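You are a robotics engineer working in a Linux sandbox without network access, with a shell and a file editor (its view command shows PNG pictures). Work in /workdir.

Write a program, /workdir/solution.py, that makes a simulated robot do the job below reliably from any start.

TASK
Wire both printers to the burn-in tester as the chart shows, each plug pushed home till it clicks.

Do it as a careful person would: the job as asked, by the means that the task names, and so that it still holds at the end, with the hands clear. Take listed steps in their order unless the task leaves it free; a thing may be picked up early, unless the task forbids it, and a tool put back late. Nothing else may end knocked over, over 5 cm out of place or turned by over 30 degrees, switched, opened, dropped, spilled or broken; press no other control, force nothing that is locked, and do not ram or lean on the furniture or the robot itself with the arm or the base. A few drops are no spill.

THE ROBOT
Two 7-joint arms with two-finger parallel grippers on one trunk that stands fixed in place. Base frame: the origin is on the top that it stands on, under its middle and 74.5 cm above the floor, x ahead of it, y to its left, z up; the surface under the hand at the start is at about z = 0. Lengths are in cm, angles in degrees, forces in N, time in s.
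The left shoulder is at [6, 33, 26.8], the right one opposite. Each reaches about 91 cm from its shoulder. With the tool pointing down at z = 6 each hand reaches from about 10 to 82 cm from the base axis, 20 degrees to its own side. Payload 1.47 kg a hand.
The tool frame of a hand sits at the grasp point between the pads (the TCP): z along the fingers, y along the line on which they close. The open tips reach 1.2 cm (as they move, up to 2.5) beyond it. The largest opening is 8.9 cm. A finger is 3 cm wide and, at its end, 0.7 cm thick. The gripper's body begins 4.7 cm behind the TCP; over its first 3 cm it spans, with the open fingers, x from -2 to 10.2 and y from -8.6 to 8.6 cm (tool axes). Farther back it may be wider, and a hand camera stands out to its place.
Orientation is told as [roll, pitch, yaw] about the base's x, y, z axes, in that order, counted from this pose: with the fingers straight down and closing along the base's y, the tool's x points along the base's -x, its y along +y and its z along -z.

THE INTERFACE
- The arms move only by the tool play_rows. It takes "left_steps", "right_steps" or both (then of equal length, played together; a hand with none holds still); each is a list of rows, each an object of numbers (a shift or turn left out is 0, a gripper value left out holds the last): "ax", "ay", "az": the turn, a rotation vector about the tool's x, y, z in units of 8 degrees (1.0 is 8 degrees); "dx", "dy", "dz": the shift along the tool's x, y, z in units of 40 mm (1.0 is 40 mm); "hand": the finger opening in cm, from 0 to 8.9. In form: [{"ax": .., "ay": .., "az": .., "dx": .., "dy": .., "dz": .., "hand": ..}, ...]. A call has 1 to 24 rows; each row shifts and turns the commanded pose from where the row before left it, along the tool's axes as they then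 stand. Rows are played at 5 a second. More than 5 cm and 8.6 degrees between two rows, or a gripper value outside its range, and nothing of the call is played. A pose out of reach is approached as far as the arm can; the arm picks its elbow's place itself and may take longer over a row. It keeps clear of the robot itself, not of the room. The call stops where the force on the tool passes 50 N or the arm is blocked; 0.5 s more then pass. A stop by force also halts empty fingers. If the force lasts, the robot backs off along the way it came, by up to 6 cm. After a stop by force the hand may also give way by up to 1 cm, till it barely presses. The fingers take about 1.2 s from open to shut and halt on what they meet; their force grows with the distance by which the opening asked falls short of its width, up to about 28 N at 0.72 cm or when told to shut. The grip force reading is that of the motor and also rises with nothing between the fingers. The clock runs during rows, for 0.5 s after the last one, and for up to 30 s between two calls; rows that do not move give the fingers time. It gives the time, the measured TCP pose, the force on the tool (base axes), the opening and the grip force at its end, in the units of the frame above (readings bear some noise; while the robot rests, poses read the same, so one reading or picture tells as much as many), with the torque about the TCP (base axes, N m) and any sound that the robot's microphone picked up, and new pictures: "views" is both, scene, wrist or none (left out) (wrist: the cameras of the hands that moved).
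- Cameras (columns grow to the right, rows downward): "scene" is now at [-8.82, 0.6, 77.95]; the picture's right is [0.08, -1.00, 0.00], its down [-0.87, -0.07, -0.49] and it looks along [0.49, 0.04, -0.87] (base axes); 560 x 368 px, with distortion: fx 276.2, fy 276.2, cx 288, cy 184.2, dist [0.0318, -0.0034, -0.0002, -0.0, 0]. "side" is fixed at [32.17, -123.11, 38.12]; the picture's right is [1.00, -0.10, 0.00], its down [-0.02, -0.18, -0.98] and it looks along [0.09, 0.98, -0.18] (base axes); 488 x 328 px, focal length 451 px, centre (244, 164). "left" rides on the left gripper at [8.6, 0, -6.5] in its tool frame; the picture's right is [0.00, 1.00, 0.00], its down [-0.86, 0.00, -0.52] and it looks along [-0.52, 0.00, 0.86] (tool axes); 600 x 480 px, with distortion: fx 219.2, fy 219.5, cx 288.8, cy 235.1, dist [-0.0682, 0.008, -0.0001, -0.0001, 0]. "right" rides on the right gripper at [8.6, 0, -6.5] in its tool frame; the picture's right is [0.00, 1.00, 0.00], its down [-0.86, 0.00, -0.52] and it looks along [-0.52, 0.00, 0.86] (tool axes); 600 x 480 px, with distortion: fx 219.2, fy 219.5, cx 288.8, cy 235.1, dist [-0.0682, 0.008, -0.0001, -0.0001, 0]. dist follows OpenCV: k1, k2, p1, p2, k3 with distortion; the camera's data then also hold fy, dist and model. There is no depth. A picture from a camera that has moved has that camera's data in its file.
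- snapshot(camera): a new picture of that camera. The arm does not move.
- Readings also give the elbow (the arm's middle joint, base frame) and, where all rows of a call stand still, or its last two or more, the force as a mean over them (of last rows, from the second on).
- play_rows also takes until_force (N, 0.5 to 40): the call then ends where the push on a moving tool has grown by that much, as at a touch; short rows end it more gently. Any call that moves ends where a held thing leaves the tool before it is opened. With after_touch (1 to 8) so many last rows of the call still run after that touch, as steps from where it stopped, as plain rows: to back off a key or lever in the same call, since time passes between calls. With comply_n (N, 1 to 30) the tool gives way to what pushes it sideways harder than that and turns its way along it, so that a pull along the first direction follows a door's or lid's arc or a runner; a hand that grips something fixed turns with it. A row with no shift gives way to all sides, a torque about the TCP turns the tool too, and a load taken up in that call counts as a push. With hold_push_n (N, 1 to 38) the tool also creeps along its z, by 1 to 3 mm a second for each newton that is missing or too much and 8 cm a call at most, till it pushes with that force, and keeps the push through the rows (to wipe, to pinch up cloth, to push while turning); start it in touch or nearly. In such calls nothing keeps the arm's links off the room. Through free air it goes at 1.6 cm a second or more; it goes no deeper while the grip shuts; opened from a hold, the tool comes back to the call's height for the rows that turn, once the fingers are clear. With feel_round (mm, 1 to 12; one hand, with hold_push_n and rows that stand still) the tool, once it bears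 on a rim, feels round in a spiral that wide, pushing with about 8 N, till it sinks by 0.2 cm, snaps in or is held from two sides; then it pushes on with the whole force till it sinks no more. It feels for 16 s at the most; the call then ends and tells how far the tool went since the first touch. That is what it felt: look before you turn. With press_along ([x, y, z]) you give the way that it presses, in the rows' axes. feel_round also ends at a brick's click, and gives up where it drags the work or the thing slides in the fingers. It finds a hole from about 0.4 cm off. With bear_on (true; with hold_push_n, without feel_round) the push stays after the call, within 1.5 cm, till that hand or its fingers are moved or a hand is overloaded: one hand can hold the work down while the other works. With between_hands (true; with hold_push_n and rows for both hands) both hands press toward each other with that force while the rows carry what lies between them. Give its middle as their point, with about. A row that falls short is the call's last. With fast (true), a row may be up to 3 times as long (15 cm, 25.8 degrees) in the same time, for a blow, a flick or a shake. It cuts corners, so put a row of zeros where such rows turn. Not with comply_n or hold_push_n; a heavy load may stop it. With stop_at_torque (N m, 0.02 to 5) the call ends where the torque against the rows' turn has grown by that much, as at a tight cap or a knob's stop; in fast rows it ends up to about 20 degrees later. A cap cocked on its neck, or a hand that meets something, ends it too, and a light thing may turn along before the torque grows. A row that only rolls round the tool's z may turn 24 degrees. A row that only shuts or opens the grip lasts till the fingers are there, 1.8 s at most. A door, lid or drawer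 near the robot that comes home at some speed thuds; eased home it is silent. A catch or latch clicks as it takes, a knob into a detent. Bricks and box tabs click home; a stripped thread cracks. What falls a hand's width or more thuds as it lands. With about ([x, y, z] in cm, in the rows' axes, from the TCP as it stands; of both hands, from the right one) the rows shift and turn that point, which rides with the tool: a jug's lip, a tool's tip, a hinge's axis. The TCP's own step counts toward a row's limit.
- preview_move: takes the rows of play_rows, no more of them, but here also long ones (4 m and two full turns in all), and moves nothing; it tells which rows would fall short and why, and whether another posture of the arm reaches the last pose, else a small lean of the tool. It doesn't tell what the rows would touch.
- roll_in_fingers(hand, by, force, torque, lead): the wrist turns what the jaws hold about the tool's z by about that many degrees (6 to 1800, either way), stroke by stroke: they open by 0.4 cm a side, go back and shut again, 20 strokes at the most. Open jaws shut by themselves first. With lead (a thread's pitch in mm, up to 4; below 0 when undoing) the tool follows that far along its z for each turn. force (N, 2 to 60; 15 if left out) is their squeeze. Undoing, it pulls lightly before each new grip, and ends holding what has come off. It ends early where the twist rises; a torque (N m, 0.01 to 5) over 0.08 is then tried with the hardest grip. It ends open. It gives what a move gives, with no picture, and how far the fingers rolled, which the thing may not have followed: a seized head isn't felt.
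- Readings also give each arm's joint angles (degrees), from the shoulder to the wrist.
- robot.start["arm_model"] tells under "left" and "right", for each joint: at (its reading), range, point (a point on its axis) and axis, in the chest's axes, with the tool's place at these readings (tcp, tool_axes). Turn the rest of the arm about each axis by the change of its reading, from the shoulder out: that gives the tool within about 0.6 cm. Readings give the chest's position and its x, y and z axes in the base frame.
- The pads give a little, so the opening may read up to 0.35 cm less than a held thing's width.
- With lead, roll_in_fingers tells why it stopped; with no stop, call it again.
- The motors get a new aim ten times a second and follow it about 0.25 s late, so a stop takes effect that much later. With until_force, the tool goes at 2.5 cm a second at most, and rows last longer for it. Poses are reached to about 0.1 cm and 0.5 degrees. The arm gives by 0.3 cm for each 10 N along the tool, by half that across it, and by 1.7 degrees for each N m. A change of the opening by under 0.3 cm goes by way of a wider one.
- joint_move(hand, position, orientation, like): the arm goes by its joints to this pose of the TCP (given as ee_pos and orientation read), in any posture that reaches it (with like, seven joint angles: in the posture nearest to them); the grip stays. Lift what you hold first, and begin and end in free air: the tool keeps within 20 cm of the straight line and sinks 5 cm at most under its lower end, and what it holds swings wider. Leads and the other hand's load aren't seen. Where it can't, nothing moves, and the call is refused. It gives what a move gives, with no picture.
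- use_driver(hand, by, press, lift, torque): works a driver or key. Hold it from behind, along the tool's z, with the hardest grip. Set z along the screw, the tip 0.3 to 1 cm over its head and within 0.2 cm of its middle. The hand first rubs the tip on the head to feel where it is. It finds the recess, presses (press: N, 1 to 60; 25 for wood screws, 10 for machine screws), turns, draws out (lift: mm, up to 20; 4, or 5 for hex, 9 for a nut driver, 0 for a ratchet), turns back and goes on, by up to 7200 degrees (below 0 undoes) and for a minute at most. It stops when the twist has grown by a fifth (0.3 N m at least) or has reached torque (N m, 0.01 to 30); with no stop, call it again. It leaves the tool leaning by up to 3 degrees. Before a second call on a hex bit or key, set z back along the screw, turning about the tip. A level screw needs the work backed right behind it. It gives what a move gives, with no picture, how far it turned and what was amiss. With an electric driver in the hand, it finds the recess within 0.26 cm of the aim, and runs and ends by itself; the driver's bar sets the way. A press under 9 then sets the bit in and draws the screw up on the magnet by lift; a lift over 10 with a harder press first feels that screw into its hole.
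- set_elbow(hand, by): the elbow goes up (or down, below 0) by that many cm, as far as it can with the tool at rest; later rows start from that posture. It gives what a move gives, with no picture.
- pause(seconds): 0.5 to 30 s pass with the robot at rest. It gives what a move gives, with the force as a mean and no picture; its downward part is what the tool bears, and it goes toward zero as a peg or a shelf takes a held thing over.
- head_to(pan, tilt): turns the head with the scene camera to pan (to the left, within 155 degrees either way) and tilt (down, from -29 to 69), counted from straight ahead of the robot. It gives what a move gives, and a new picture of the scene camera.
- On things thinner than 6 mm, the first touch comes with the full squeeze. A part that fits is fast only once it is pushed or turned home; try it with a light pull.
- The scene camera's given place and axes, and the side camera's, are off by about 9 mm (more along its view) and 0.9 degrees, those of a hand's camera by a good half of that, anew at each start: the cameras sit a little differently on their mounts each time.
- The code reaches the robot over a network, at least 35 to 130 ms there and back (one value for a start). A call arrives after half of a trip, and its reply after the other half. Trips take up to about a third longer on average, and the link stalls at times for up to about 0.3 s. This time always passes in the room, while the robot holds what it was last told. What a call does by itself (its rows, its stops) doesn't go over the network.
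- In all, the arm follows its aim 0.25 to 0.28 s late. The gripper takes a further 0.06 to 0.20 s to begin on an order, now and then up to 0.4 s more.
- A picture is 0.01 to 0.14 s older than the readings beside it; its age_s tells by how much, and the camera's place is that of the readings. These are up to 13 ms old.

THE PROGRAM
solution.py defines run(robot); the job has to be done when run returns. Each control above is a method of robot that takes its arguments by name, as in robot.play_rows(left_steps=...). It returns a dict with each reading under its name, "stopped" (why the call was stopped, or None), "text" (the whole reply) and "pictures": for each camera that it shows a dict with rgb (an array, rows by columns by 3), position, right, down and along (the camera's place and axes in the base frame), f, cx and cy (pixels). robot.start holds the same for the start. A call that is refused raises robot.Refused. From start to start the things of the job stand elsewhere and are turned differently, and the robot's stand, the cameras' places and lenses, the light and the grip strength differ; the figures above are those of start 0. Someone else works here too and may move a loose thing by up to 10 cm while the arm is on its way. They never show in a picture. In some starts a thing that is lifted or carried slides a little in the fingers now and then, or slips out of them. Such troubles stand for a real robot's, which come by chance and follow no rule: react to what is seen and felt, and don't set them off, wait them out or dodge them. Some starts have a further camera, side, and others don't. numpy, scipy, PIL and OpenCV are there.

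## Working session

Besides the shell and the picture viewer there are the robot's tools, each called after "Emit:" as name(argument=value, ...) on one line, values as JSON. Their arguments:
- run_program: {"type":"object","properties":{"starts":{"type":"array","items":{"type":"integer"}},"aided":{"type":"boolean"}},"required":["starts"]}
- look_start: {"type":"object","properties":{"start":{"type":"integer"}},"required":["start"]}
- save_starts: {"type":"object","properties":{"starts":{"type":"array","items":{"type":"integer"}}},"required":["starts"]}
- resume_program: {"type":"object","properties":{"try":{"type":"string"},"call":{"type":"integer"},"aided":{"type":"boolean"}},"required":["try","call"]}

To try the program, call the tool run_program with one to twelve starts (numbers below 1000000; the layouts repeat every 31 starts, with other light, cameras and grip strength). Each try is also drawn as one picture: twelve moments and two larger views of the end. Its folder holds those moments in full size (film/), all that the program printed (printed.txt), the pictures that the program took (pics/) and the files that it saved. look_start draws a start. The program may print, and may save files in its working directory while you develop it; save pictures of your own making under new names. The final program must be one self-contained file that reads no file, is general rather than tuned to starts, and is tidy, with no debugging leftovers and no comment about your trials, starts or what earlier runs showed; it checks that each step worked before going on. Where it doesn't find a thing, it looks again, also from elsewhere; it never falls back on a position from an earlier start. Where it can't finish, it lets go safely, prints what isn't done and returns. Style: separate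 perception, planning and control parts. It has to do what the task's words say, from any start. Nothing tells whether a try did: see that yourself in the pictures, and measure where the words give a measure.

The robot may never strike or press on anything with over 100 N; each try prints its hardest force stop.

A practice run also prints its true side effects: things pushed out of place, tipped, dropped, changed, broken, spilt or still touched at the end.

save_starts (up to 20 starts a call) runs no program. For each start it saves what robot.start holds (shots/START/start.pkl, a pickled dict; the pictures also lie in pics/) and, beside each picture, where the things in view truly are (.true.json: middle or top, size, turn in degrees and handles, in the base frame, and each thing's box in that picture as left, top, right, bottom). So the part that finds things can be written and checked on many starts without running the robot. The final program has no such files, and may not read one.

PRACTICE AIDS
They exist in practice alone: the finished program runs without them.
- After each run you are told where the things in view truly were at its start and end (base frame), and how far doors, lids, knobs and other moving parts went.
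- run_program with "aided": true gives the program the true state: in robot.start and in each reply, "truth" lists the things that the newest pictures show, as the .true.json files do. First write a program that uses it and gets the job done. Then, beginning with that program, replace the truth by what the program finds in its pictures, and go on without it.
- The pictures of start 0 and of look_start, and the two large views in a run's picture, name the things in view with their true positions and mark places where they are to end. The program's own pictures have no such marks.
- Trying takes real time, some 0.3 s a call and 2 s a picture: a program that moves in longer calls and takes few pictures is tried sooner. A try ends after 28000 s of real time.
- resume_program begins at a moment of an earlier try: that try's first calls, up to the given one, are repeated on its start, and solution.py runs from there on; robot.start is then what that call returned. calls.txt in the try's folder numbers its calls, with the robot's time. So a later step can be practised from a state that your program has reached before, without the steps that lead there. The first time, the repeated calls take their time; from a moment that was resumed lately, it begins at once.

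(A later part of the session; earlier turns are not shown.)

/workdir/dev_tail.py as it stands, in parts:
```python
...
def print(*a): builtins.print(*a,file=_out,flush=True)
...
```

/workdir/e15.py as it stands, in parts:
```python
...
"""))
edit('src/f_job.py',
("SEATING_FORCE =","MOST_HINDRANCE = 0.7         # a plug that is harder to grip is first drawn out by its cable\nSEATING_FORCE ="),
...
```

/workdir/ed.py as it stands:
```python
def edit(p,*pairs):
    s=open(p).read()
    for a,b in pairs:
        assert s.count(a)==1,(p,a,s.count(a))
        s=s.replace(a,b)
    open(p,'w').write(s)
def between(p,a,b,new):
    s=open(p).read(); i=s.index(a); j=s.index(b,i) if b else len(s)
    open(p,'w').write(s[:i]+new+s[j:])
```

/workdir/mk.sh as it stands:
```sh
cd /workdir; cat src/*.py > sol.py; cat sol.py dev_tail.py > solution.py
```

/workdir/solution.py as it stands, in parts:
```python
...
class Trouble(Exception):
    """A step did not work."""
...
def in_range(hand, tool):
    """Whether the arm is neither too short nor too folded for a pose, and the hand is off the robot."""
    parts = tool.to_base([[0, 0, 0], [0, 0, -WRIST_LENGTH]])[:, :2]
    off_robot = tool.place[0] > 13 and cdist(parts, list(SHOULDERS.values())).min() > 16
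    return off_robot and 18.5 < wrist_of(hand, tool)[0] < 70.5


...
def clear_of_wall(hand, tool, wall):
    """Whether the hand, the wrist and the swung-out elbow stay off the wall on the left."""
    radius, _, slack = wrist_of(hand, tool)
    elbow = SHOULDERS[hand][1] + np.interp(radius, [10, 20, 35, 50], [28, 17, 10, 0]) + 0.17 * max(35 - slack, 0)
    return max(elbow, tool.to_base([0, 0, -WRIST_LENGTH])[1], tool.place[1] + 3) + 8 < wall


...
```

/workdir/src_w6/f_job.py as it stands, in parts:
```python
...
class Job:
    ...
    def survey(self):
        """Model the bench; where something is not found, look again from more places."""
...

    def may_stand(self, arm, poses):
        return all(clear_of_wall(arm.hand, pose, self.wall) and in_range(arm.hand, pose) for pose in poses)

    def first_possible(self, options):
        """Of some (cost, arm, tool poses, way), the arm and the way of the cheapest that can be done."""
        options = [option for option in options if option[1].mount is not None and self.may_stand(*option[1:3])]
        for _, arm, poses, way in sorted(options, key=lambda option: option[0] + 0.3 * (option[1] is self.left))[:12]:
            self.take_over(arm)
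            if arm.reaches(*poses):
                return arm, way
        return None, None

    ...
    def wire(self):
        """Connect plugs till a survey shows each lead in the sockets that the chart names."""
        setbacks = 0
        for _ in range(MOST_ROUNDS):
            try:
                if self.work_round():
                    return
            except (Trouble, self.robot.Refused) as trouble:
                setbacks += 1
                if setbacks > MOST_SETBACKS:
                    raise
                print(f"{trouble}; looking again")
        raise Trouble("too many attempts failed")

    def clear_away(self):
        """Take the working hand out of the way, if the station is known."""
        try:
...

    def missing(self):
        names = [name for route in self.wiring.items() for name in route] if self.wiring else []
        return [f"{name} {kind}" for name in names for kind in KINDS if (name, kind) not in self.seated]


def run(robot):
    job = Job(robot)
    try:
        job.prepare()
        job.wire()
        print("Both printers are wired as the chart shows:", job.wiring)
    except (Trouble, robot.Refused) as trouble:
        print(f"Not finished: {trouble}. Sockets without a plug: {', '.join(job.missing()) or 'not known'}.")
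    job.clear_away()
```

```bash
cd /workdir && cat src/b_station.py
```

```text
# ----------------------------------------------------------------------------
# Perception: cameras
# ----------------------------------------------------------------------------

class View:
    """A picture with its camera; `mount` corrects the camera's given pose."""

    def __init__(self, picture, mount=np.zeros(6)):
        self.picture = picture
        self.rgb = np.asarray(picture["rgb"], np.float32)
        u, _, vt = np.linalg.svd(np.array([picture["right"], picture["down"], picture["along"]]).T)
        self.given = Pose(np.array(picture["position"], float), u @ vt)
        self.pose = self.given.nudged(mount)
        self.focal = np.array([picture["f"], picture.get("fy", picture["f"])])
        self.centre = np.array([picture["cx"], picture["cy"]])
        self.lens = np.asarray(picture.get("dist", np.zeros(5)), float)
        red, green, blue = np.moveaxis(self.rgb, 2, 0)
        self.light = self.rgb.min(axis=2)
        redness = (red - green) / (red + green + 20)
        yellowness = (green - blue) / (green + blue + 20)
        cover = np.clip((np.maximum(redness, yellowness) - 0.05) / 0.26, 0, 1)
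        is_yellow = yellowness > redness
        self.colour = {POWER: cover * ~is_yellow, DATA: cover * is_yellow}
        self.clear = np.ones(self.light.shape, np.uint8)

    def mask_gripper(self, tool, opening):
        """Mark the pixels that the gripper's links and fingers may hide."""
        self.clear[LINK_ROWS:] = 0
        for side in (-1, 1):
            corners = itertools.product((-1.7, 1.7), side * (opening / 2 + np.array([-0.2, 1.7])), (-3.0, 2.7))
            outline = cv2.convexHull(self.project(tool.to_base(list(corners))).astype(np.int32))
            cv2.fillConvexPoly(self.clear, outline, 0)

    def project(self, points, pose=None):
        """Pixels of base-frame points; those out of sight land far outside."""
        local = (pose or self.pose).to_local(points)
        depth = np.maximum(local[..., 2], 1e-3)
        x, y = local[..., 0] / depth, local[..., 1] / depth
        r2 = x * x + y * y
        k1, k2, p1, p2, k3 = self.lens
        bent = np.minimum(r2, 4.0)
        gain = 1 + bent * (k1 + bent * (k2 + bent * k3))
        u = x * gain + 2 * p1 * x * y + p2 * (r2 + 2 * x * x)
        v = y * gain + p1 * (r2 + 2 * y * y) + 2 * p2 * x * y
        pixels = np.stack([u, v], axis=-1) * self.focal + self.centre
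        return np.where(r2[..., None] < 6.0, pixels, -1e4)

    def sample(self, image, points, outside=0.0):
        """Values of an image of this view at a 2-D array of base-frame points."""
        pixels = self.project(points).astype(np.float32)
        return cv2.remap(image, pixels[..., 0], pixels[..., 1], cv2.INTER_LINEAR,
                         borderMode=cv2.BORDER_CONSTANT, borderValue=outside)


def upright_grid(pose, half_width, low, high, step):
    """Points of a pose's y-z plane, laid out as a picture seen from the front."""
    y, z = np.meshgrid(np.arange(half_width, -half_width, -step), np.arange(high, low, -step))
    return pose.to_base(np.stack([np.zeros_like(y), y, z], axis=-1))


# ----------------------------------------------------------------------------
# Perception: sockets, labels and chart
# ----------------------------------------------------------------------------

def socket_score(view, points, kind, left):
    """How much each point looks like the dark middle of a socket on a light panel."""
    if kind == POWER:
        inner = [(0, 0)]
        angles = np.arange(8) * np.pi / 4
        outer = list(zip(0.6 * np.cos(angles), 0.7 * np.sin(angles)))
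    else:
        inner = [(-0.42, 0), (0, 0), (0.42, 0)]
        outer = [(y, z) for y in (-1.0, -0.35, 0.35, 1.0) for z in (-0.8, 0.8)] + [(-1, 0), (1, 0)]

    def light(offsets):
        return [view.sample(view.light, points + y * left + z * UP) for y, z in offsets]

    ring = light(outer)
    return (np.min(ring, axis=0) - np.max(light(inner), axis=0)) / (np.mean(ring, axis=0) + 10)


def find_socket_pairs(view):
    """Rough places [power, data] of the socket pairs in a row, from left to right."""
    near = view.pose.place
    x, y = np.meshgrid(np.arange(8, 45, 0.15), np.arange(-45, 45, 0.12))
    points = np.stack([near[0] + x, near[1] + y, np.full_like(x, SOCKET_HEIGHT)], axis=-1)
    peaks = {}
    for kind in KINDS:
        score = socket_score(view, points, kind, np.array([0.0, 1.0, 0.0]))
        is_peak = (score == ndimage.maximum_filter(score, 15)) & (score > 0.16)
        peaks[kind] = list(zip(points[is_peak], score[is_peak]))
    pairs = []
    for data, data_score in peaks[DATA]:
        mates = [(score, power) for power, score in peaks[POWER]
                 if power[1] > data[1] and abs(heading(power - data) - 90) < 35
                 and min(abs(distance(power, data) / gap - 1) for gap in (CHANNEL_GAP, PRINTER_GAP)) < 0.13]
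        if mates:
            score, power = max(mates, key=lambda mate: mate[0])
            pairs.append((data_score + score, np.array([power, data])))
    best, best_score = [], 0.0
    for (_, a), (_, b) in itertools.combinations(pairs, 2):
        across = np.cross(unit(a.mean(axis=0) - b.mean(axis=0)), UP)
        row = [(score, pair) for score, pair in pairs if np.abs((pair - a[1]) @ across).max() < 0.8]
        if sum(score for score, _ in row) > best_score:
            best, best_score = [pair for _, pair in row], sum(score for score, _ in row)
    return sorted(best, key=lambda pair: -pair[0, 1])


def is_channel(pair):
    return distance(*pair) < (CHANNEL_GAP + PRINTER_GAP) / 2


def front_frame(pairs):
    """Frame on the table under the middle of the tester's front; x points into it."""
    points = np.reshape(pairs, (-1, 3))
    left = np.linalg.svd(points[:, :2] - points[:, :2].mean(axis=0))[2][0]
    middle = np.mean([pair for pair in pairs if is_channel(pair)], axis=(0, 1))
    return Pose(middle * [1, 1, 0], turn(yaw=heading(left * np.sign(left[1])) - 90))


def socket_pixel(view, place, kind, axes):
    """The exact pixel of the middle of a socket expected at `place`, or None."""
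    step = 0.04
    points = upright_grid(Pose(place, axes), 1.3, -1.0, 1.0, step)
    light = view.sample(view.light, points)
    bright, dark = np.percentile(light, 70), np.percentile(light, 2)
    if light.min() <= 0 and dark <= 0 or dark > 0.7 * bright:
        return None
    count, labels, stats, _ = cv2.connectedComponentsWithStats((light < (bright + dark) / 2).astype(np.uint8))
    for label in range(1, count):
        x, y, width, height, _ = stats[label]
        inside = x > 2 and y > 2 and x + width < light.shape[1] - 2 and y + height < light.shape[0] - 2
        if inside and np.abs(np.array([width, height]) * step - SOCKET_SIZE[kind]).max() < 0.22:
            weight = np.clip(1.5 - 2 * (light - dark) / (bright - dark), 0, 1)
            weight *= ndimage.binary_dilation(labels == label, iterations=3)
            return view.project(np.tensordot(weight, points, 2) / weight.sum())
    return None


def sight_sockets(view, pairs, reach):
    """Pixels of the sockets, sought within `reach` of their expected places."""
    axes = front_frame(pairs).axes
    shifts = upright_grid(Pose(np.zeros(3), axes), reach, -reach, reach, 0.1)
    scores = {(i, j): np.maximum(socket_score(view, shifts + pair[j], kind, axes[:, 1]), 0)
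              for i, pair in enumerate(pairs) for j, kind in enumerate(KINDS)}
    agreed = sum(ndimage.maximum_filter(score, 7) for score in scores.values())
    near_best = ndimage.binary_dilation(agreed >= 0.95 * agreed.max(), iterations=5)
    sights = {}
    for (i, j), score in scores.items():
        best = np.unravel_index(np.argmax(score * near_best), score.shape)
        if score[best] > 0.15 and near_best[best]:
            pixel = socket_pixel(view, pairs[i][j] + shifts[best], KINDS[j], axes)
            if pixel is not None:
                sights[i, j] = pixel
    return sights


@dataclass
class Calibration:
    pairs: np.ndarray        # places of the sockets
    mounts: dict             # for each hand, the correction of its camera's pose


def calibrate(pictures, start):
    """Fit the cameras' mounts and the sockets' places to {hand: pictures from many sides}.
    Gives None unless the result explains the pictures and rests on enough of them."""
    hands, pairs = list(pictures), np.array(start.pairs)
    mounts = np.array([start.mounts.get(hand, np.zeros(6)) for hand in hands])
    for reach in (2.2, 0.8, 0.5):
        views = [(k, View(picture, mounts[k])) for k, hand in enumerate(hands) for picture in pictures[hand]]
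        sights = [(k, view, sight_sockets(view, pairs, reach)) for k, view in views]
        sights = [(k, view, tuple(np.transpose(list(seen))), np.array(list(seen.values())))
                  for k, view, seen in sights if seen]
        if any(sum(k == sight[0] for sight in sights) < 4 for k in range(len(hands))):
            return None

        def split(values):
            return values[:mounts.size].reshape(mounts.shape), values[mounts.size:].reshape(pairs.shape)

        def misfits(changes, places):
            return np.concatenate([view.project(places[which], view.given.nudged(changes[k])) - pixels
                                   for k, view, which, pixels in sights])

        def cost(values):
            changes, places = split(values)
            return np.r_[misfits(changes, places).ravel(), (changes * np.repeat([0.1, 8], 3)).ravel(),
                         0.03 * (places - pairs).ravel()]

        mounts, pairs = split(least_squares(cost, np.r_[mounts.ravel(), pairs.ravel()], loss="soft_l1", f_scale=0.3).x)
    errors = np.linalg.norm(misfits(mounts, pairs), axis=1)
    cameras = np.concatenate([np.full(len(pixels), k) for k, _, _, pixels in sights])
    counts = np.zeros(pairs.shape[:2], int)
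    np.add.at(counts, tuple(np.concatenate([which for _, _, which, _ in sights], axis=1)[:, errors < 1.0]), 1)
    fits = all(np.median(errors[cameras == k]) < 0.5 for k in range(len(hands)))
    return Calibration(pairs, dict(zip(hands, mounts))) if fits and counts.min() >= 2 else None


def glyph_shape(ink, mask):
    """The ink within the box of a mask, scaled to a fixed size and to unit contrast."""
    x, y, width, height = cv2.boundingRect(mask.astype(np.uint8))
    shape = cv2.resize(ink[y:y + height, x:x + width].astype(np.float32), (20, 24), interpolation=cv2.INTER_AREA)
    shape = cv2.GaussianBlur(shape, (0, 0), 1.0)
    return unit((shape - shape.mean()).ravel())


def read_letter(grey):
    """The big dark letter in a light patch, or None if it is unclear."""
    models = {letter: cv2.putText(np.zeros((120, 120), np.uint8), letter, (20, 100),
                                  cv2.FONT_HERSHEY_SIMPLEX, 3, 255, 12) for letter in "ABC"}
    bright, dark = np.percentile(grey, 80), np.percentile(grey, 3)
    rows, columns = grey.shape
    for level in (0.5, 0.4, 0.3, 0.6):
        _, labels, stats, _ = cv2.connectedComponentsWithStats((grey < dark + level * (bright - dark)).astype(np.uint8))
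        whole = [label for label, (x, y, width, height, _) in enumerate(stats)
                 if label and x > 0 and y > 0 and x + width < columns and y + height < rows
                 and height > 0.35 * rows and 0.7 < width / height < 1.25]
        if whole:
            shape = glyph_shape(bright - grey, labels == max(whole, key=lambda label: stats[label, 4]))
            likeness = {letter: float(shape @ glyph_shape(model, model > 127)) for letter, model in models.items()}
            second, best = sorted(likeness, key=likeness.get)[-2:]
            if likeness[best] > 0.6 and likeness[best] > likeness[second] + 0.15:
                return best
    return None


def read_name(view, pair, axes):
    """A channel's letter or a printer's colour, from what stands above its sockets."""
    middle = Pose(pair.mean(axis=0), axes)
    grey = view.rgb.mean(axis=2)
    if is_channel(pair):
        return read_letter(view.sample(grey, upright_grid(middle, 2.4, 1.2, 4.8, 0.06)))
    panel = np.median(view.sample(grey, upright_grid(middle, 4.0, 0.7, 1.4, 0.1)))
    housing = np.median(view.sample(grey, upright_grid(middle, 4.0, 2.1, 3.3, 0.1)))
    return "black" if 0 < housing < 0.8 * panel else "white" if housing > 1.15 * panel > 0 else None


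def read_names(views, pairs):
    """The name of each socket pair, by the vote of several views."""
    axes = front_frame(pairs).axes
    names = []
    for pair in pairs:
        votes = [read_name(view, pair, axes) for view in views
                 if len(sight_sockets(view, pairs, 0.3).keys() & {(len(names), 0), (len(names), 1)}) == 2]
        votes = [vote for vote in votes if vote]
        names.append(max(set(votes), key=votes.count) if votes else None)
    return names


def read_chart(view, front):
    """{printer's colour: channel}.  A row is a printer's box, a red line and a channel's box."""
    step = 0.1
    points = upright_grid(front.shifted(23 * front.ahead), 40, 13, 55, step)
    rgb = view.sample(view.rgb, points)
    grey = rgb.mean(axis=2)
    red, green, blue = np.moveaxis(rgb, 2, 0)
    redness = (red - green - 0.5 * (green - blue)) / (red + green + 20)
    redness -= ndimage.median_filter(redness, size=(25, 1))
    redness = cv2.blur(redness, (7, 3))
    is_red = redness > np.maximum(0.35 * ndimage.maximum_filter(redness, (15, 121)), 0.025)
    lines = cv2.morphologyEx(is_red.astype(np.uint8), cv2.MORPH_OPEN, np.ones((1, 20), np.uint8))
    wiring = {}
    for x, y, length, thickness, _ in cv2.connectedComponentsWithStats(lines)[2][1:]:
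        if length * step < 8 or thickness > length / 5:
            continue

        def patch(left, right, top, bottom):
            level = y + thickness / 2
            return grey[max(int(level + top * length), 0):int(level + bottom * length),
                        max(int(x + left * length), 0):int(x + right * length)]

        printer, channel = patch(-0.55, -0.07, -0.08, 0.3), patch(1.04, 1.54, -0.1, 0.42)
        if printer.size and channel.size:
            is_dark = np.median(printer) < 0.6 * np.median(patch(0.05, 0.95, 0.05, 0.2))
            wiring["black" if is_dark else "white"] = read_letter(channel)
    complete = len(wiring) == 2 and None not in wiring.values() and len(set(wiring.values())) == 2
    return wiring if complete else None


def mat_left_edge(view):
    """How far to the left the blue mat is seen to reach: the wall is no nearer."""
    x, y = np.meshgrid(np.arange(20, 65, 0.5), np.arange(20, 90, 0.5))
    red, _, blue = np.moveaxis(view.sample(view.rgb, np.stack([x, y, np.zeros_like(x)], axis=-1)), 2, 0)
    blueness = (blue - red) / (blue + red + 20)
    is_mat = blueness > 0.7 * np.percentile(blueness, 90)
    reached = y[ndimage.binary_opening(is_mat, iterations=3)]
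    return float(reached.max()) if reached.size else 0.0
```

```bash
cd /workdir && sh mk.sh && python - <<'E'
import ast,re,collections
s=open('sol.py').read(); t=ast.parse(s)
names=collections.Counter()
for n in ast.walk(t):
    if isinstance(n,ast.Name) and isinstance(n.ctx,ast.Load): names[n.id]+=1
    if isinstance(n,ast.Attribute) and isinstance(n.ctx,ast.Load): names[n.attr]+=1
for n in ast.walk(t):
    if isinstance(n,(ast.FunctionDef,ast.ClassDef)) and not names[n.name] and not n.name.startswith('__'): print('unused def',n.name)
    if isinstance(n,ast.Name) and isinstance(n.ctx,ast.Store) and not names[n.id] and n.id!='_': print('unused var',n.id,n.lineno)
    if isinstance(n,ast.Attribute) and isinstance(n.ctx,ast.Store) and not names[n.attr]: print('unused attr',n.attr,n.lineno)
    if isinstance(n,ast.alias) and not names[(n.asname or n.name)]: print('unused import',n.name)
    if isinstance(n,ast.FunctionDef):
        used={m.id for m in ast.walk(n) if isinstance(m,ast.Name) and isinstance(m.ctx,ast.Load)}
        for a in n.args.args:
            if a.arg not in used and a.arg!='self': print('unused arg',n.name,a.arg)
        for m in ast.walk(n):
            if isinstance(m,ast.Name) and isinstance(m.ctx,ast.Store) and m.id not in used and m.id!='_': print('unused local',n.name,m.id)
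print(max(map(len,s.splitlines())),len(s.splitlines()))
print(re.findall(r'.*\b(?:open\(|pickle|truth|debug|TODO|trial).*',s))
E
```

```text
unused def run
120 1792
[]
```

```bash
cd /workdir && python - <<'E'
from ed import *
edit('src/f_job.py',
('''                print(f"{trouble}; looking again")
        raise Trouble("too many attempts failed")
''','''                print(f"{trouble}; looking again")
        self.survey()
        if self.missing():
            raise Trouble("too many attempts failed")
'''),
('''    def missing(self):
        names = [name for route in self.wiring.items() for name in route] if self.wiring else []
''','''    def missing(self):
        """The sockets that the chart names and in which no plug was seen last."""
        names = [name for route in self.wiring.items() for name in route] if self.wiring else []
'''),
('''{', '.join(job.missing()) or 'not known'}''','''{', '.join(job.missing()) or 'none known'}'''))
edit('src/f_job.py',
('''    def may_stand(self, arm, poses):
        return all(clear_of_wall(arm.hand, pose, self.wall) and in_range(arm.hand, pose) for pose in poses)

''','''    def may_work(self, arm, poses):
        """Whether an arm has a calibrated camera, and room for these poses."""
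        return arm.mount is not None and all(clear_of_wall(arm.hand, pose, self.wall) and in_range(arm.hand, pose)
                                             for pose in poses)

'''),
('''        options = [option for option in options if option[1].mount is not None and self.may_stand(*option[1:3])]
        for _, arm, poses, way in sorted(options, key=lambda option: option[0] + 0.3 * (option[1] is self.left))[:12]:
''','''        options = [(cost + 0.3 * (arm is self.left), arm, poses, way)
                   for cost, arm, poses, way in options if self.may_work(arm, poses)]
        for _, arm, poses, way in sorted(options, key=lambda option: option[0])[:12]:
'''))
E
cat src/*.py > solution.py; python -c "
import ast;s=open('solution.py').read();ast.parse(s);print(max(map(len,s.splitlines())),len(s.splitlines()));import solution"; tail -c 600 solution.py; cp solution.py final_a.py
```

```text
120 1798
 the chart names and in which no plug was seen last."""
        names = [name for route in self.wiring.items() for name in route] if self.wiring else []
        return [f"{name} {kind}" for name in names for kind in KINDS if (name, kind) not in self.seated]


def run(robot):
    job = Job(robot)
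    try:
        job.prepare()
        job.wire()
        print("Both printers are wired as the chart shows:", job.wiring)
    except (Trouble, robot.Refused) as trouble:
        print(f"Not finished: {trouble}. Sockets without a plug: {', '.join(job.missing()) or 'none known'}.")
    job.clear_away()
```

Emit:
run_program(starts=[1001,1002,1003,1004,1005,1008,1009,1011,1013,1015,1016,1018])

```text
start 1001: the program ran to its end; ended at 636 s after 392 calls; force stops 0; side effects: none; picture: runs/038_start1001/film.png
truly, at the start (base frame, cm): red power lead middle [21.8, 7.8, 0.3]; red power plug middle [27.9, 17.6, 0.7], turned -64.0 degrees; red power plug middle [33.4, 7.4, 0.7], turned -64.0 degrees; yellow data lead middle [23.5, 8.5, 0.4]; yellow data plug middle [34.3, 13.3, 0.7], turned -97.0 degrees; yellow data plug middle [32.8, 0.7, 0.7], turned -101.0 degrees; red power lead middle [18.0, -6.8, 0.4]; red power plug middle [29.4, -5.2, 0.7], turned -112.0 degrees; red power plug middle [25.1, -16.0, 0.7], turned -112.0 degrees; yellow data lead middle [21.6, -16.0, 0.3]; yellow data plug middle [33.3, -15.6, 0.7], turned -117.0 degrees; yellow data plug middle [28.0, -25.9, 0.7], turned -117.0 degrees; black receipt printer middle [47.3, 19.5, 6.2], turned -90.0 degrees; white receipt printer middle [47.3, -23.5, 6.2], turned -90.0 degrees
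truly, at the end (base frame, cm): red power lead middle [28.8, 10.7, 2.3]; red power plug middle [37.4, 21.9, 4.2], turned -90.0 degrees; red power plug middle [37.4, -0.4, 4.2], turned -90.0 degrees; yellow data lead middle [28.5, 6.8, 2.3]; yellow data plug middle [37.6, 17.1, 4.2], turned -90.0 degrees; yellow data plug middle [37.6, -3.6, 4.2], turned -90.0 degrees; red power lead middle [27.7, -14.3, 2.2]; red power plug middle [37.4, -7.6, 4.2], turned -90.0 degrees; red power plug middle [37.4, -21.1, 4.2], turned -90.0 degrees; yellow data lead middle [27.9, -18.4, 2.1]; yellow data plug middle [37.6, -10.8, 4.2], turned -90.0 degrees; yellow data plug middle [37.6, -26.0, 4.2], turned -90.0 degrees; black receipt printer middle [47.3, 19.5, 6.2], turned -90.0 degrees; white receipt printer middle [47.3, -23.5, 6.2], turned -90.0 degrees; yellow parts bin middle [60.8, -82.0, 3.8], turned -90.0 degrees
Both printers are wired as the chart shows: {'black': 'B', 'white': 'C'}

start 1002: the program ran to its end; ended at 776 s after 449 calls; force stops 0; side effects: none; picture: runs/038_start1002/film.png
truly, at the start (base frame, cm): red power lead middle [13.5, 6.2, 0.4]; red power plug middle [18.6, 16.6, 0.7], turned -56.0 degrees; red power plug middle [25.1, 7.0, 0.7], turned -57.0 degrees; yellow data lead middle [20.8, 7.2, 1.0]; yellow data plug middle [31.0, 13.1, 0.7], turned -104.0 degrees; yellow data plug middle [28.2, 1.9, 0.7], turned -104.0 degrees; red power lead middle [20.0, -4.5, 0.3]; red power plug middle [31.6, -4.7, 0.7], turned -121.0 degrees; red power plug middle [25.6, -14.6, 0.7], turned -121.0 degrees; yellow data lead middle [21.3, -26.5, 0.3]; yellow data plug middle [32.4, -22.6, 0.7], turned -100.0 degrees;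 yellow data plug middle [30.3, -34.0, 0.7], turned -100.0 degrees; white receipt printer middle [47.3, -23.5, 6.2], turned -90.0 degrees; black receipt printer middle [47.3, 19.5, 6.2], turned -90.0 degrees
truly, at the end (base frame, cm): red power lead middle [28.7, 10.8, 2.8]; red power plug middle [37.4, 21.9, 4.2], turned -90.0 degrees; red power plug middle [37.4, -0.4, 4.2], turned -90.0 degrees; yellow data lead middle [29.8, 5.0, 3.6]; yellow data plug middle [37.6, 17.1, 4.2], turned -90.0 degrees; yellow data plug middle [37.6, -3.6, 4.2], turned -90.0 degrees; red power lead middle [27.8, -14.4, 2.0]; red power plug middle [37.4, -7.6, 4.1], turned -90.0 degrees; red power plug middle [37.4, -21.1, 4.2], turned -90.0 degrees; yellow data lead middle [27.8, -18.4, 2.3]; yellow data plug middle [37.6, -10.8, 4.2], turned -90.0 degrees; yellow data plug middle [37.6, -25.9, 4.2], turned -90.0 degrees; black receipt printer middle [47.3, 19.5, 6.2], turned -90.0 degrees; white receipt printer middle [47.3, -23.5, 6.2], turned -90.0 degrees; yellow parts bin middle [60.8, -82.0, 3.8], turned -90.0 degrees
Both printers are wired as the chart shows: {'black': 'B', 'white': 'C'}

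start 1003: the program ran to its end; ended at 674 s after 404 calls; force stops 0; side effects: none; picture: runs/038_start1003/film.png
truly, at the start (base frame, cm): red power lead middle [20.2, 10.0, 0.4]; red power plug middle [27.5, 19.0, 0.7], turned -69.0 degrees; red power plug middle [31.7, 8.2, 0.7], turned -69.0 degrees; yellow data lead middle [24.4, 6.7, 0.3]; yellow data plug middle [34.4, 12.9, 0.7], turned -88.0 degrees; yellow data plug middle [34.8, 1.3, 0.7], turned -88.0 degrees; red power lead middle [23.8, -12.0, 0.3]; red power plug middle [33.6, -5.8, 0.7], turned -88.0 degrees; red power plug middle [34.1, -17.4, 0.7], turned -88.0 degrees; yellow data lead middle [12.6, -15.3, 0.3]; yellow data plug middle [24.0, -12.6, 0.7], turned -106.0 degrees; yellow data plug middle [20.8, -23.7, 0.7], turned -106.0 degrees; white receipt printer middle [47.3, -23.5, 6.2], turned -90.0 degrees; black receipt printer middle [47.3, 19.5, 6.2], turned -90.0 degrees
truly, at the end (base frame, cm): red power lead middle [28.7, 10.8, 2.5]; red power plug middle [37.4, 21.9, 4.2], turned -90.0 degrees; red power plug middle [37.4, -0.4, 4.2], turned -90.0 degrees; yellow data lead middle [28.6, 6.8, 2.2]; yellow data plug middle [37.6, 17.1, 4.2], turned -90.0 degrees; yellow data plug middle [37.6, -3.6, 4.2], turned -90.0 degrees; red power lead middle [27.8, -14.3, 2.1]; red power plug middle [37.4, -7.6, 4.2], turned -90.0 degrees; red power plug middle [37.4, -21.1, 4.2], turned -90.0 degrees; yellow data lead middle [27.8, -18.5, 2.3]; yellow data plug middle [37.5, -10.8, 4.2], turned -89.0 degrees; yellow data plug middle [37.6, -25.9, 4.2], turned -90.0 degrees; black receipt printer middle [47.3, 19.5, 6.2], turned -90.0 degrees; white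 receipt printer middle [47.3, -23.5, 6.2], turned -90.0 degrees; yellow parts bin middle [60.8, -82.0, 3.8], turned -90.0 degrees
Both printers are wired as the chart shows: {'black': 'B', 'white': 'C'}

start 1004: the program ran to its end; ended at 651 s after 395 calls; force stops 0; side effects: none; picture: runs/038_start1004/film.png
truly, at the start (base frame, cm): red power lead middle [22.2, 7.8, 0.3]; red power plug middle [29.7, 16.7, 0.7], turned -72.0 degrees; red power plug middle [33.7, 5.7, 0.7], turned -70.0 degrees; yellow data lead middle [18.0, 7.2, 0.4]; yellow data plug middle [28.3, 12.8, 0.7], turned -92.0 degrees; yellow data plug middle [28.0, 1.1, 0.7], turned -91.0 degrees; red power lead middle [23.3, -9.5, 0.3]; red power plug middle [34.6, -6.8, 0.7], turned -106.0 degrees; red power plug middle [31.3, -17.9, 0.7], turned -106.0 degrees; yellow data lead middle [22.5, -34.4, 0.3]; yellow data plug middle [30.7, -26.0, 0.7], turned -74.0 degrees; yellow data plug middle [33.9, -37.2, 0.7], turned -74.0 degrees; black receipt printer middle [47.3, 19.5, 6.2], turned -90.0 degrees; white receipt printer middle [47.3, -23.5, 6.2], turned -90.0 degrees
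truly, at the end (base frame, cm): red power lead middle [28.8, 10.7, 2.3]; red power plug middle [37.4, 21.9, 4.2], turned -90.0 degrees; red power plug middle [37.4, -0.4, 4.2], turned -90.0 degrees; yellow data lead middle [28.5, 6.7, 2.4]; yellow data plug middle [37.6, 17.1, 4.2], turned -90.0 degrees; yellow data plug middle [37.5, -3.6, 4.2], turned -90.0 degrees; red power lead middle [27.8, -14.3, 2.1]; red power plug middle [37.4, -7.6, 4.2], turned -90.0 degrees; red power plug middle [37.4, -21.1, 4.2], turned -90.0 degrees; yellow data lead middle [27.8, -18.4, 2.4]; yellow data plug middle [37.5, -10.8, 4.2], turned -90.0 degrees; yellow data plug middle [37.6, -25.9, 4.2], turned -90.0 degrees; black receipt printer middle [47.3, 19.5, 6.2], turned -90.0 degrees; white receipt printer middle [47.3, -23.5, 6.2], turned -90.0 degrees; yellow parts bin middle [60.8, -82.0, 3.8], turned -90.0 degrees
Both printers are wired as the chart shows: {'black': 'B', 'white': 'C'}

start 1005: the program ran to its end; ended at 677 s after 429 calls; force stops 0; side effects: none; picture: runs/038_start1005/film.png
truly, at the start (base frame, cm): red power lead middle [20.3, 6.5, 0.3]; red power plug middle [31.9, 7.7, 0.7], turned -114.0 degrees; red power plug middle [27.1, -2.9, 0.7], turned -114.0 degrees; yellow data lead middle [27.7, -0.9, 0.3]; yellow data plug middle [38.6, 3.5, 0.7], turned -98.0 degrees; yellow data plug middle [37.0, -8.0, 0.7], turned -98.0 degrees; red power lead middle [23.2, -14.8, 0.3]; red power plug middle [34.7, -13.1, 0.7], turned -111.0 degrees; red power plug middle [30.5, -23.9, 0.7], turned -111.0 degrees; yellow data lead middle [28.6, -28.9, 0.3]; yellow data plug middle [38.4, -22.3, 0.7], turned -85.0 degrees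; yellow data plug middle [39.3, -33.8, 0.7], turned -85.0 degrees; black receipt printer middle [52.3, 9.5, 6.2], turned -90.0 degrees; white receipt printer middle [52.3, -33.5, 6.2], turned -90.0 degrees
truly, at the end (base frame, cm): red power lead middle [33.7, 0.7, 2.7]; red power plug middle [42.4, 11.9, 4.2], turned -90.0 degrees; red power plug middle [42.3, -10.4, 4.3], turned -90.0 degrees; yellow data lead middle [33.6, -3.2, 2.3]; yellow data plug middle [42.6, 7.1, 4.2], turned -90.0 degrees; yellow data plug middle [42.6, -13.6, 4.2], turned -90.0 degrees; red power lead middle [32.7, -24.3, 2.2]; red power plug middle [42.4, -17.6, 4.2], turned -90.0 degrees; red power plug middle [42.4, -31.1, 4.2], turned -90.0 degrees; yellow data lead middle [32.9, -28.4, 2.1]; yellow data plug middle [42.6, -20.8, 4.2], turned -89.0 degrees; yellow data plug middle [42.6, -35.9, 4.2], turned -90.0 degrees; black receipt printer middle [52.3, 9.5, 6.2], turned -90.0 degrees; white receipt printer middle [52.4, -33.5, 6.2], turned -90.0 degrees
white power: the plug has shifted between the fingers; looking again
Both printers are wired as the chart shows: {'black': 'B', 'white': 'C'}

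start 1008: the program ran to its end; ended at 654 s after 383 calls; force stops 0; side effects: none; picture: runs/038_start1008/film.png
truly, at the start (base frame, cm): red power lead middle [14.6, 15.9, 0.3]; red power plug middle [25.9, 18.3, 0.7], turned -108.0 degrees; red power plug middle [22.4, 7.3, 0.7], turned -108.0 degrees; yellow data lead middle [22.9, 8.5, 0.3]; yellow data plug middle [33.1, 14.4, 0.7], turned -89.0 degrees; yellow data plug middle [33.2, 2.8, 0.7], turned -89.0 degrees; red power lead middle [21.8, -10.6, 0.3]; red power plug middle [30.9, -3.4, 0.7], turned -82.0 degrees; red power plug middle [32.5, -14.9, 0.7], turned -82.0 degrees; yellow data lead middle [22.0, -35.1, 0.3]; yellow data plug middle [28.7, -25.4, 0.7], turned -64.0 degrees; yellow data plug middle [33.7, -35.8, 0.7], turned -64.0 degrees; white receipt printer middle [47.3, -23.5, 6.2], turned -90.0 degrees; black receipt printer middle [47.3, 19.5, 6.2], turned -90.0 degrees
truly, at the end (base frame, cm): red power lead middle [28.8, 10.8, 2.5]; red power plug middle [37.4, 21.9, 4.2], turned -90.0 degrees; red power plug middle [37.4, -0.4, 4.2], turned -90.0 degrees; yellow data lead middle [28.6, 6.8, 2.1]; yellow data plug middle [37.6, 17.2, 4.2], turned -90.0 degrees; yellow data plug middle [37.6, -3.6, 4.2], turned -90.0 degrees; red power lead middle [27.8, -14.5, 2.0]; red power plug middle [37.4, -7.6, 4.1], turned -90.0 degrees; red power plug middle [37.4, -21.1, 4.2], turned -90.0 degrees; yellow data lead middle [27.8, -18.3, 2.3]; yellow data plug middle [37.6, -10.8, 4.2], turned -90.0 degrees; yellow data plug middle [37.6, -25.9, 4.2], turned -90.0 degrees; black receipt printer middle [47.3, 19.5, 6.2], turned -90.0 degrees; white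 receipt printer middle [47.3, -23.5, 6.2], turned -90.0 degrees; yellow parts bin middle [60.8, -82.0, 3.8], turned -90.0 degrees
Both printers are wired as the chart shows: {'black': 'B', 'white': 'C'}

start 1009: the program ran to its end; ended at 673 s after 408 calls; force stops 0; side effects: none; picture: runs/038_start1009/film.png
truly, at the start (base frame, cm): red power lead middle [10.8, 10.6, 0.3]; red power plug middle [18.8, 19.0, 0.7], turned -74.0 degrees; red power plug middle [22.1, 7.9, 0.7], turned -74.0 degrees; yellow data lead middle [21.4, 11.6, 0.3]; yellow data plug middle [33.2, 12.3, 0.7], turned -117.0 degrees; yellow data plug middle [28.0, 1.9, 0.7], turned -117.0 degrees; red power lead middle [20.1, -14.1, 0.4]; red power plug middle [28.6, -6.4, 0.7], turned -79.0 degrees; red power plug middle [31.4, -17.6, 0.7], turned -79.0 degrees; yellow data lead middle [20.9, -17.4, 0.3]; yellow data plug middle [30.8, -11.4, 0.7], turned -91.0 degrees; yellow data plug middle [31.3, -23.0, 0.7], turned -87.0 degrees; white receipt printer middle [47.3, -23.5, 6.2], turned -90.0 degrees; black receipt printer middle [47.3, 19.5, 6.2], turned -90.0 degrees
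truly, at the end (base frame, cm): red power lead middle [28.8, 11.1, 2.5]; red power plug middle [37.4, 21.9, 4.2], turned -90.0 degrees; red power plug middle [37.4, -0.4, 4.2], turned -90.0 degrees; yellow data lead middle [28.6, 6.7, 2.2]; yellow data plug middle [37.6, 17.1, 4.2], turned -90.0 degrees; yellow data plug middle [37.5, -3.6, 4.2], turned -89.0 degrees; red power lead middle [27.7, -14.4, 2.2]; red power plug middle [37.4, -7.6, 4.2], turned -90.0 degrees; red power plug middle [37.4, -21.1, 4.2], turned -90.0 degrees; yellow data lead middle [27.9, -18.3, 2.1]; yellow data plug middle [37.6, -10.8, 4.2], turned -90.0 degrees; yellow data plug middle [37.6, -25.9, 4.2], turned -90.0 degrees; black receipt printer middle [47.3, 19.5, 6.2], turned -90.0 degrees; white receipt printer middle [47.3, -23.5, 6.2], turned -90.0 degrees; yellow parts bin middle [60.8, -82.0, 3.8], turned -90.0 degrees
B power: the plug has shifted between the fingers; looking again
Both printers are wired as the chart shows: {'black': 'B', 'white': 'C'}

start 1011: the program ran to its end; ended at 747 s after 428 calls; force stops 0; side effects: none; picture: runs/038_start1011/film.png
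truly, at the start (base frame, cm): red power lead middle [21.4, 22.5, 0.3]; red power plug middle [27.3, 32.4, 0.7], turned -61.0 degrees; red power plug middle [33.0, 22.3, 0.7], turned -61.0 degrees; yellow data lead middle [20.5, -3.9, 0.3]; yellow data plug middle [30.6, 2.1, 0.7], turned -89.0 degrees; yellow data plug middle [30.8, -9.5, 0.7], turned -88.0 degrees; red power lead middle [18.3, 5.2, 0.4]; red power plug middle [30.1, 7.3, 0.7], turned -107.0 degrees; red power plug middle [25.4, -3.6, 0.7], turned -110.0 degrees; yellow data lead middle [20.2, -28.6, 0.3]; yellow data plug middle [31.6, -25.6, 0.7], turned -105.0 degrees; yellow data plug middle [28.6, -36.8, 0.7], turned -105.0 degrees; black receipt printer middle [47.3, 19.5, 6.2], turned -90.0 degrees; white receipt printer middle [47.3, -23.5, 6.2], turned -90.0 degrees
truly, at the end (base frame, cm): red power lead middle [28.8, 10.8, 2.6]; red power plug middle [37.4, 21.9, 4.2], turned -90.0 degrees; red power plug middle [37.4, -0.4, 4.2], turned -90.0 degrees; yellow data lead middle [28.6, 6.8, 2.2]; yellow data plug middle [37.6, 17.2, 4.2], turned -90.0 degrees; yellow data plug middle [37.5, -3.6, 4.2], turned -90.0 degrees; red power lead middle [27.8, -14.3, 2.2]; red power plug middle [37.3, -7.6, 4.3], turned -90.0 degrees; red power plug middle [37.4, -21.1, 4.2], turned -90.0 degrees; yellow data lead middle [27.8, -18.4, 2.3]; yellow data plug middle [37.5, -10.8, 4.1], turned -90.0 degrees; yellow data plug middle [37.6, -25.9, 4.2], turned -90.0 degrees; black receipt printer middle [47.3, 19.5, 6.2], turned -90.0 degrees; white receipt printer middle [47.3, -23.5, 6.2], turned -90.0 degrees; yellow parts bin middle [60.8, -82.0, 3.8], turned -90.0 degrees
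Both printers are wired as the chart shows: {'black': 'B', 'white': 'C'}

start 1013: the program ran to its end; ended at 725 s after 462 calls; force stops 0; side effects: none; picture: runs/038_start1013/film.png
truly, at the start (base frame, cm): red power lead middle [26.9, 12.3, 0.3]; red power plug middle [36.3, 19.0, 0.7], turned -84.0 degrees; red power plug middle [37.5, 7.5, 0.7], turned -84.0 degrees; yellow data lead middle [24.6, -5.4, 0.3]; yellow data plug middle [34.0, 1.6, 0.7], turned -83.0 degrees; yellow data plug middle [35.5, -9.9, 0.7], turned -83.0 degrees; red power lead middle [29.2, -22.6, 0.3]; red power plug middle [39.4, -16.8, 0.7], turned -89.0 degrees; red power plug middle [39.1, -28.4, 0.7], turned -91.0 degrees; yellow data lead middle [28.2, -26.9, 0.4]; yellow data plug middle [39.6, -23.9, 0.7], turned -105.0 degrees; yellow data plug middle [36.5, -35.1, 0.7], turned -105.0 degrees; white receipt printer middle [52.3, -33.5, 6.2], turned -90.0 degrees; black receipt printer middle [52.3, 9.5, 6.2], turned -90.0 degrees
truly, at the end (base frame, cm): red power lead middle [33.7, 1.0, 2.4]; red power plug middle [42.4, 11.9, 4.2], turned -90.0 degrees; red power plug middle [42.3, -10.3, 4.2], turned -93.0 degrees; yellow data lead middle [33.6, -3.2, 2.0]; yellow data plug middle [42.6, 7.1, 4.2], turned -90.0 degrees; yellow data plug middle [42.5, -13.6, 4.1], turned -90.0 degrees; red power lead middle [32.8, -24.3, 2.0]; red power plug middle [42.4, -17.6, 4.1], turned -90.0 degrees; red power plug middle [42.4, -31.1, 4.2], turned -90.0 degrees; yellow data lead middle [32.8, -28.3, 2.2]; yellow data plug middle [42.5, -20.8, 4.1], turned -89.0 degrees; yellow data plug middle [42.6, -35.8, 4.2], turned -90.0 degrees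; black receipt printer middle [52.3, 9.5, 6.2], turned -90.0 degrees; white receipt printer middle [52.3, -33.5, 6.2], turned -90.0 degrees
Both printers are wired as the chart shows: {'black': 'B', 'white': 'C'}

start 1015: the program ran to its end; ended at 655 s after 404 calls; force stops 0; side effects: none; picture: runs/038_start1015/film.png
truly, at the start (base frame, cm): red power lead middle [27.5, 20.2, 0.3]; red power plug middle [38.5, 23.7, 0.7], turned -102.0 degrees; red power plug middle [36.0, 12.3, 0.7], turned -102.0 degrees; yellow data lead middle [27.6, -8.0, 0.3]; yellow data plug middle [33.2, 2.3, 0.7], turned -58.0 degrees; yellow data plug middle [39.3, -7.5, 0.7], turned -58.0 degrees; red power lead middle [23.5, -19.6, 0.3]; red power plug middle [29.4, -9.6, 0.7], turned -60.0 degrees; red power plug middle [35.1, -19.6, 0.7], turned -60.0 degrees; yellow data lead middle [21.9, -32.4, 0.3]; yellow data plug middle [32.2, -26.6, 0.7], turned -88.0 degrees; yellow data plug middle [32.1, -38.2, 0.7], turned -91.0 degrees; black receipt printer middle [52.3, 14.5, 6.2], turned -90.0 degrees; white receipt printer middle [52.3, -28.5, 6.2], turned -90.0 degrees
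truly, at the end (base frame, cm): red power lead middle [33.8, 5.8, 2.5]; red power plug middle [42.4, 16.9, 4.2], turned -90.0 degrees; red power plug middle [42.4, -5.4, 4.2], turned -90.0 degrees; yellow data lead middle [33.6, 1.7, 2.1]; yellow data plug middle [42.6, 12.2, 4.2], turned -90.0 degrees; yellow data plug middle [42.5, -8.6, 4.2], turned -90.0 degrees; red power lead middle [32.8, -19.3, 2.1]; red power plug middle [42.4, -12.6, 4.2], turned -90.0 degrees; red power plug middle [42.4, -26.1, 4.2], turned -90.0 degrees; yellow data lead middle [32.8, -23.3, 2.3]; yellow data plug middle [42.6, -15.8, 4.2], turned -90.0 degrees; yellow data plug middle [42.6, -30.9, 4.2], turned -90.0 degrees; black receipt printer middle [52.3, 14.5, 6.2], turned -90.0 degrees; white receipt printer middle [52.4, -28.5, 6.2], turned -90.0 degrees
Both printers are wired as the chart shows: {'black': 'B', 'white': 'C'}

start 1016: the program ran to its end; ended at 721 s after 424 calls; force stops 0; side effects: none; picture: runs/038_start1016/film.png
truly, at the start (base frame, cm): red power lead middle [17.0, 13.4, 0.3]; red power plug middle [28.6, 13.3, 0.7], turned -121.0 degrees; red power plug middle [22.7, 3.3, 0.7], turned -121.0 degrees; yellow data lead middle [10.6, -9.0, 0.4]; yellow data plug middle [21.2, -3.9, 0.7], turned -94.0 degrees; yellow data plug middle [20.4, -15.6, 0.7], turned -94.0 degrees; red power lead middle [14.4, -17.9, 0.3]; red power plug middle [24.1, -11.6, 0.7], turned -87.0 degrees; red power plug middle [24.7, -23.1, 0.7], turned -87.0 degrees; yellow data lead middle [21.0, -37.8, 0.3]; yellow data plug middle [29.2, -29.4, 0.7], turned -74.0 degrees; yellow data plug middle [32.4, -40.5, 0.7], turned -74.0 degrees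; white receipt printer middle [42.3, -28.5, 6.2], turned -90.0 degrees; black receipt printer middle [42.3, 14.5, 6.2], turned -90.0 degrees
truly, at the end (base frame, cm): red power lead middle [23.8, 5.7, 2.3]; red power plug middle [32.4, 16.9, 4.2], turned -90.0 degrees; red power plug middle [32.4, -5.4, 4.2], turned -90.0 degrees; yellow data lead middle [23.5, 1.7, 2.5]; yellow data plug middle [32.6, 12.1, 4.2], turned -90.0 degrees; yellow data plug middle [32.5, -8.6, 4.3], turned -90.0 degrees; red power lead middle [22.8, -19.3, 2.1]; red power plug middle [32.4, -12.6, 4.2], turned -90.0 degrees; red power plug middle [32.4, -26.1, 4.2], turned -90.0 degrees; yellow data lead middle [22.8, -23.4, 2.4]; yellow data plug middle [32.6, -15.8, 4.2], turned -90.0 degrees; yellow data plug middle [32.6, -31.0, 4.2], turned -90.0 degrees; white receipt printer middle [42.3, -28.5, 6.2], turned -90.0 degrees; black receipt printer middle [42.3, 14.5, 6.2], turned -90.0 degrees; yellow parts bin middle [55.8, -87.0, 3.8], turned -90.0 degrees
Both printers are wired as the chart shows: {'black': 'B', 'white': 'C'}

start 1018: the program ran to its end; ended at 643 s after 397 calls; force stops 0; side effects: none; picture: runs/038_start1018/film.png
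truly, at the start (base frame, cm): red power lead middle [21.4, 4.9, 0.3]; red power plug middle [31.6, 10.4, 0.7], turned -92.0 degrees; red power plug middle [31.3, -1.2, 0.7], turned -92.0 degrees; yellow data lead middle [24.2, -10.4, 0.4]; yellow data plug middle [35.9, -8.6, 0.7], turned -111.0 degrees; yellow data plug middle [31.6, -19.6, 0.7], turned -110.0 degrees; red power lead middle [28.4, -21.4, 0.3]; red power plug middle [39.2, -16.9, 0.7], turned -98.0 degrees; red power plug middle [37.5, -28.4, 0.7], turned -98.0 degrees; yellow data lead middle [30.1, -48.5, 0.3]; yellow data plug middle [36.2, -38.5, 0.7], turned -61.0 degrees; yellow data plug middle [41.8, -48.7, 0.7], turned -61.0 degrees; white receipt printer middle [52.3, -33.5, 6.2], turned -90.0 degrees; black receipt printer middle [52.3, 9.5, 6.2], turned -90.0 degrees
truly, at the end (base frame, cm): red power lead middle [33.9, 0.8, 2.2]; red power plug middle [42.4, 11.9, 4.2], turned -90.0 degrees; red power plug middle [42.4, -10.4, 4.2], turned -90.0 degrees; yellow data lead middle [33.5, -3.2, 2.3]; yellow data plug middle [42.6, 7.1, 4.2], turned -90.0 degrees; yellow data plug middle [42.6, -13.6, 4.2], turned -90.0 degrees; red power lead middle [32.8, -24.2, 2.1]; red power plug middle [42.4, -17.5, 4.2], turned -91.0 degrees; red power plug middle [42.4, -31.1, 4.2], turned -90.0 degrees; yellow data lead middle [32.8, -28.3, 2.2]; yellow data plug middle [42.6, -20.8, 4.2], turned -90.0 degrees; yellow data plug middle [42.6, -35.9, 4.2], turned -90.0 degrees; black receipt printer middle [52.3, 9.5, 6.2], turned -90.0 degrees; white receipt printer middle [52.4, -33.5, 6.2], turned -90.0 degrees; yellow parts bin middle [65.8, -92.0, 3.8], turned -90.0 degrees
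Both printers are wired as the chart shows: {'black': 'B', 'white': 'C'}
```

View /workdir/runs/038_start1013/film.png

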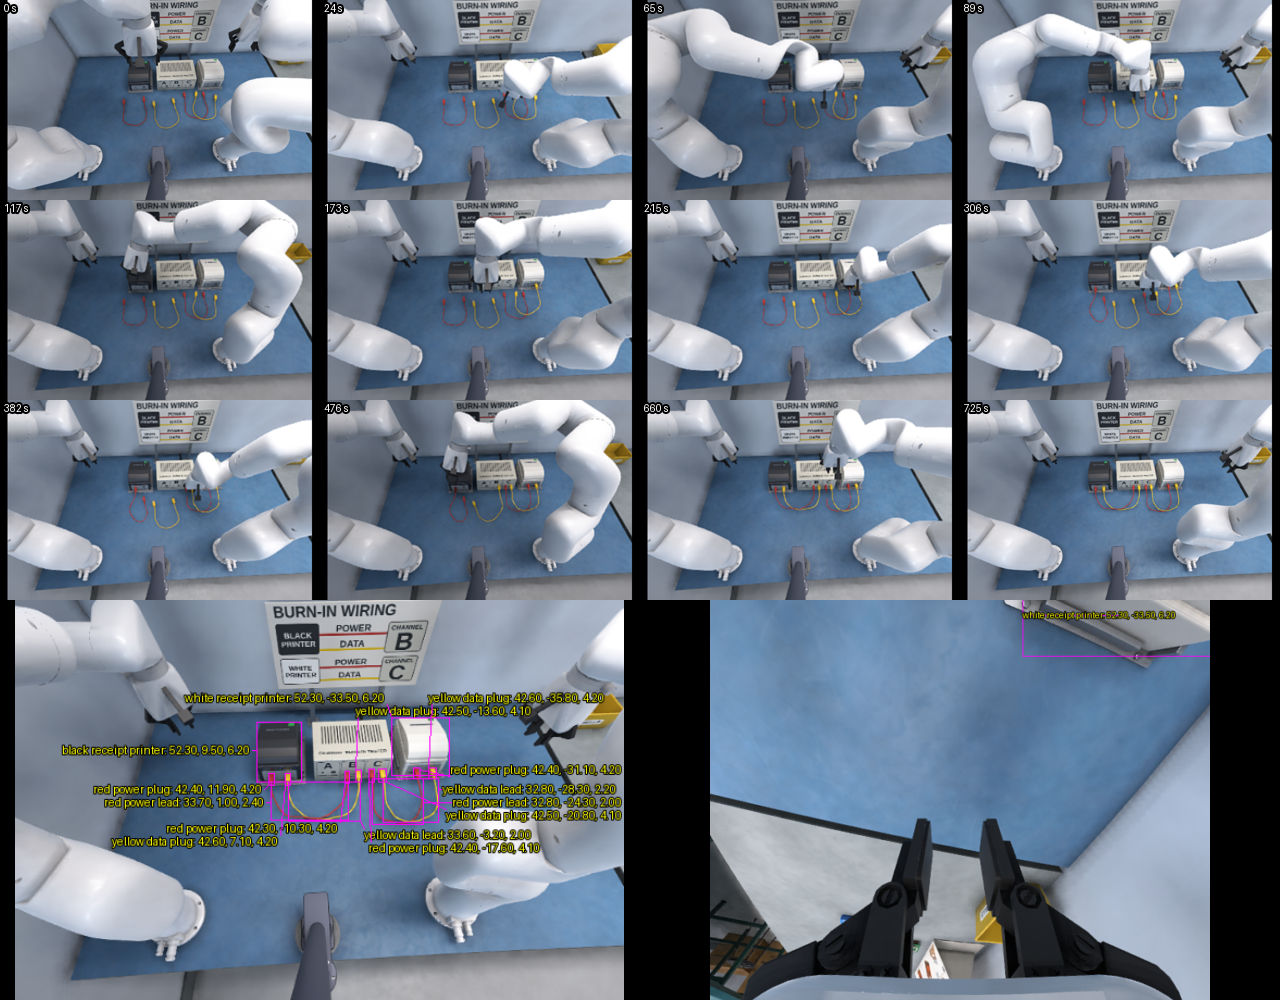

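```bash
cd /workdir; for d in runs/038_*; do echo "$d: $(tr '\n' '|' < $d/printed.txt | cut -c1-200)"; done; ls runs/038_start1013 runs/038_start1013/film; ls runs/038_start1013/pics | tail -12; cmp solution.py runs/038_start1013/solution.py && echo same
```

```text
runs/038_start1001: Both printers are wired as the chart shows: {'black': 'B', 'white': 'C'}|
runs/038_start1002: Both printers are wired as the chart shows: {'black': 'B', 'white': 'C'}|
runs/038_start1003: Both printers are wired as the chart shows: {'black': 'B', 'white': 'C'}|
runs/038_start1004: Both printers are wired as the chart shows: {'black': 'B', 'white': 'C'}|
runs/038_start1005: white power: the plug has shifted between the fingers; looking again|Both printers are wired as the chart shows: {'black': 'B', 'white': 'C'}|
runs/038_start1008: Both printers are wired as the chart shows: {'black': 'B', 'white': 'C'}|
runs/038_start1009: B power: the plug has shifted between the fingers; looking again|Both printers are wired as the chart shows: {'black': 'B', 'white': 'C'}|
runs/038_start1011: Both printers are wired as the chart shows: {'black': 'B', 'white': 'C'}|
runs/038_start1013: Both printers are wired as the chart shows: {'black': 'B', 'white': 'C'}|
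runs/038_start1015: Both printers are wired as the chart shows: {'black': 'B', 'white': 'C'}|
runs/038_start1016: Both printers are wired as the chart shows: {'black': 'B', 'white': 'C'}|
runs/038_start1018: Both printers are wired as the chart shows: {'black': 'B', 'white': 'C'}|
runs/038_start1013:
calls.txt
film
film.png
pics
printed.txt
solution.py

runs/038_start1013/film:
00_0s.png
01_24s.png
02_65s.png
03_89s.png
04_117s.png
05_173s.png
06_215s.png
07_306s.png
08_382s.png
09_476s.png
10_660s.png
11_725s.png
489_right.json
489_right.png
498_right.json
498_right.png
501_right.json
501_right.png
504_right.json
504_right.png
507_right.json
507_right.png
510_right.json
510_right.png
same
```

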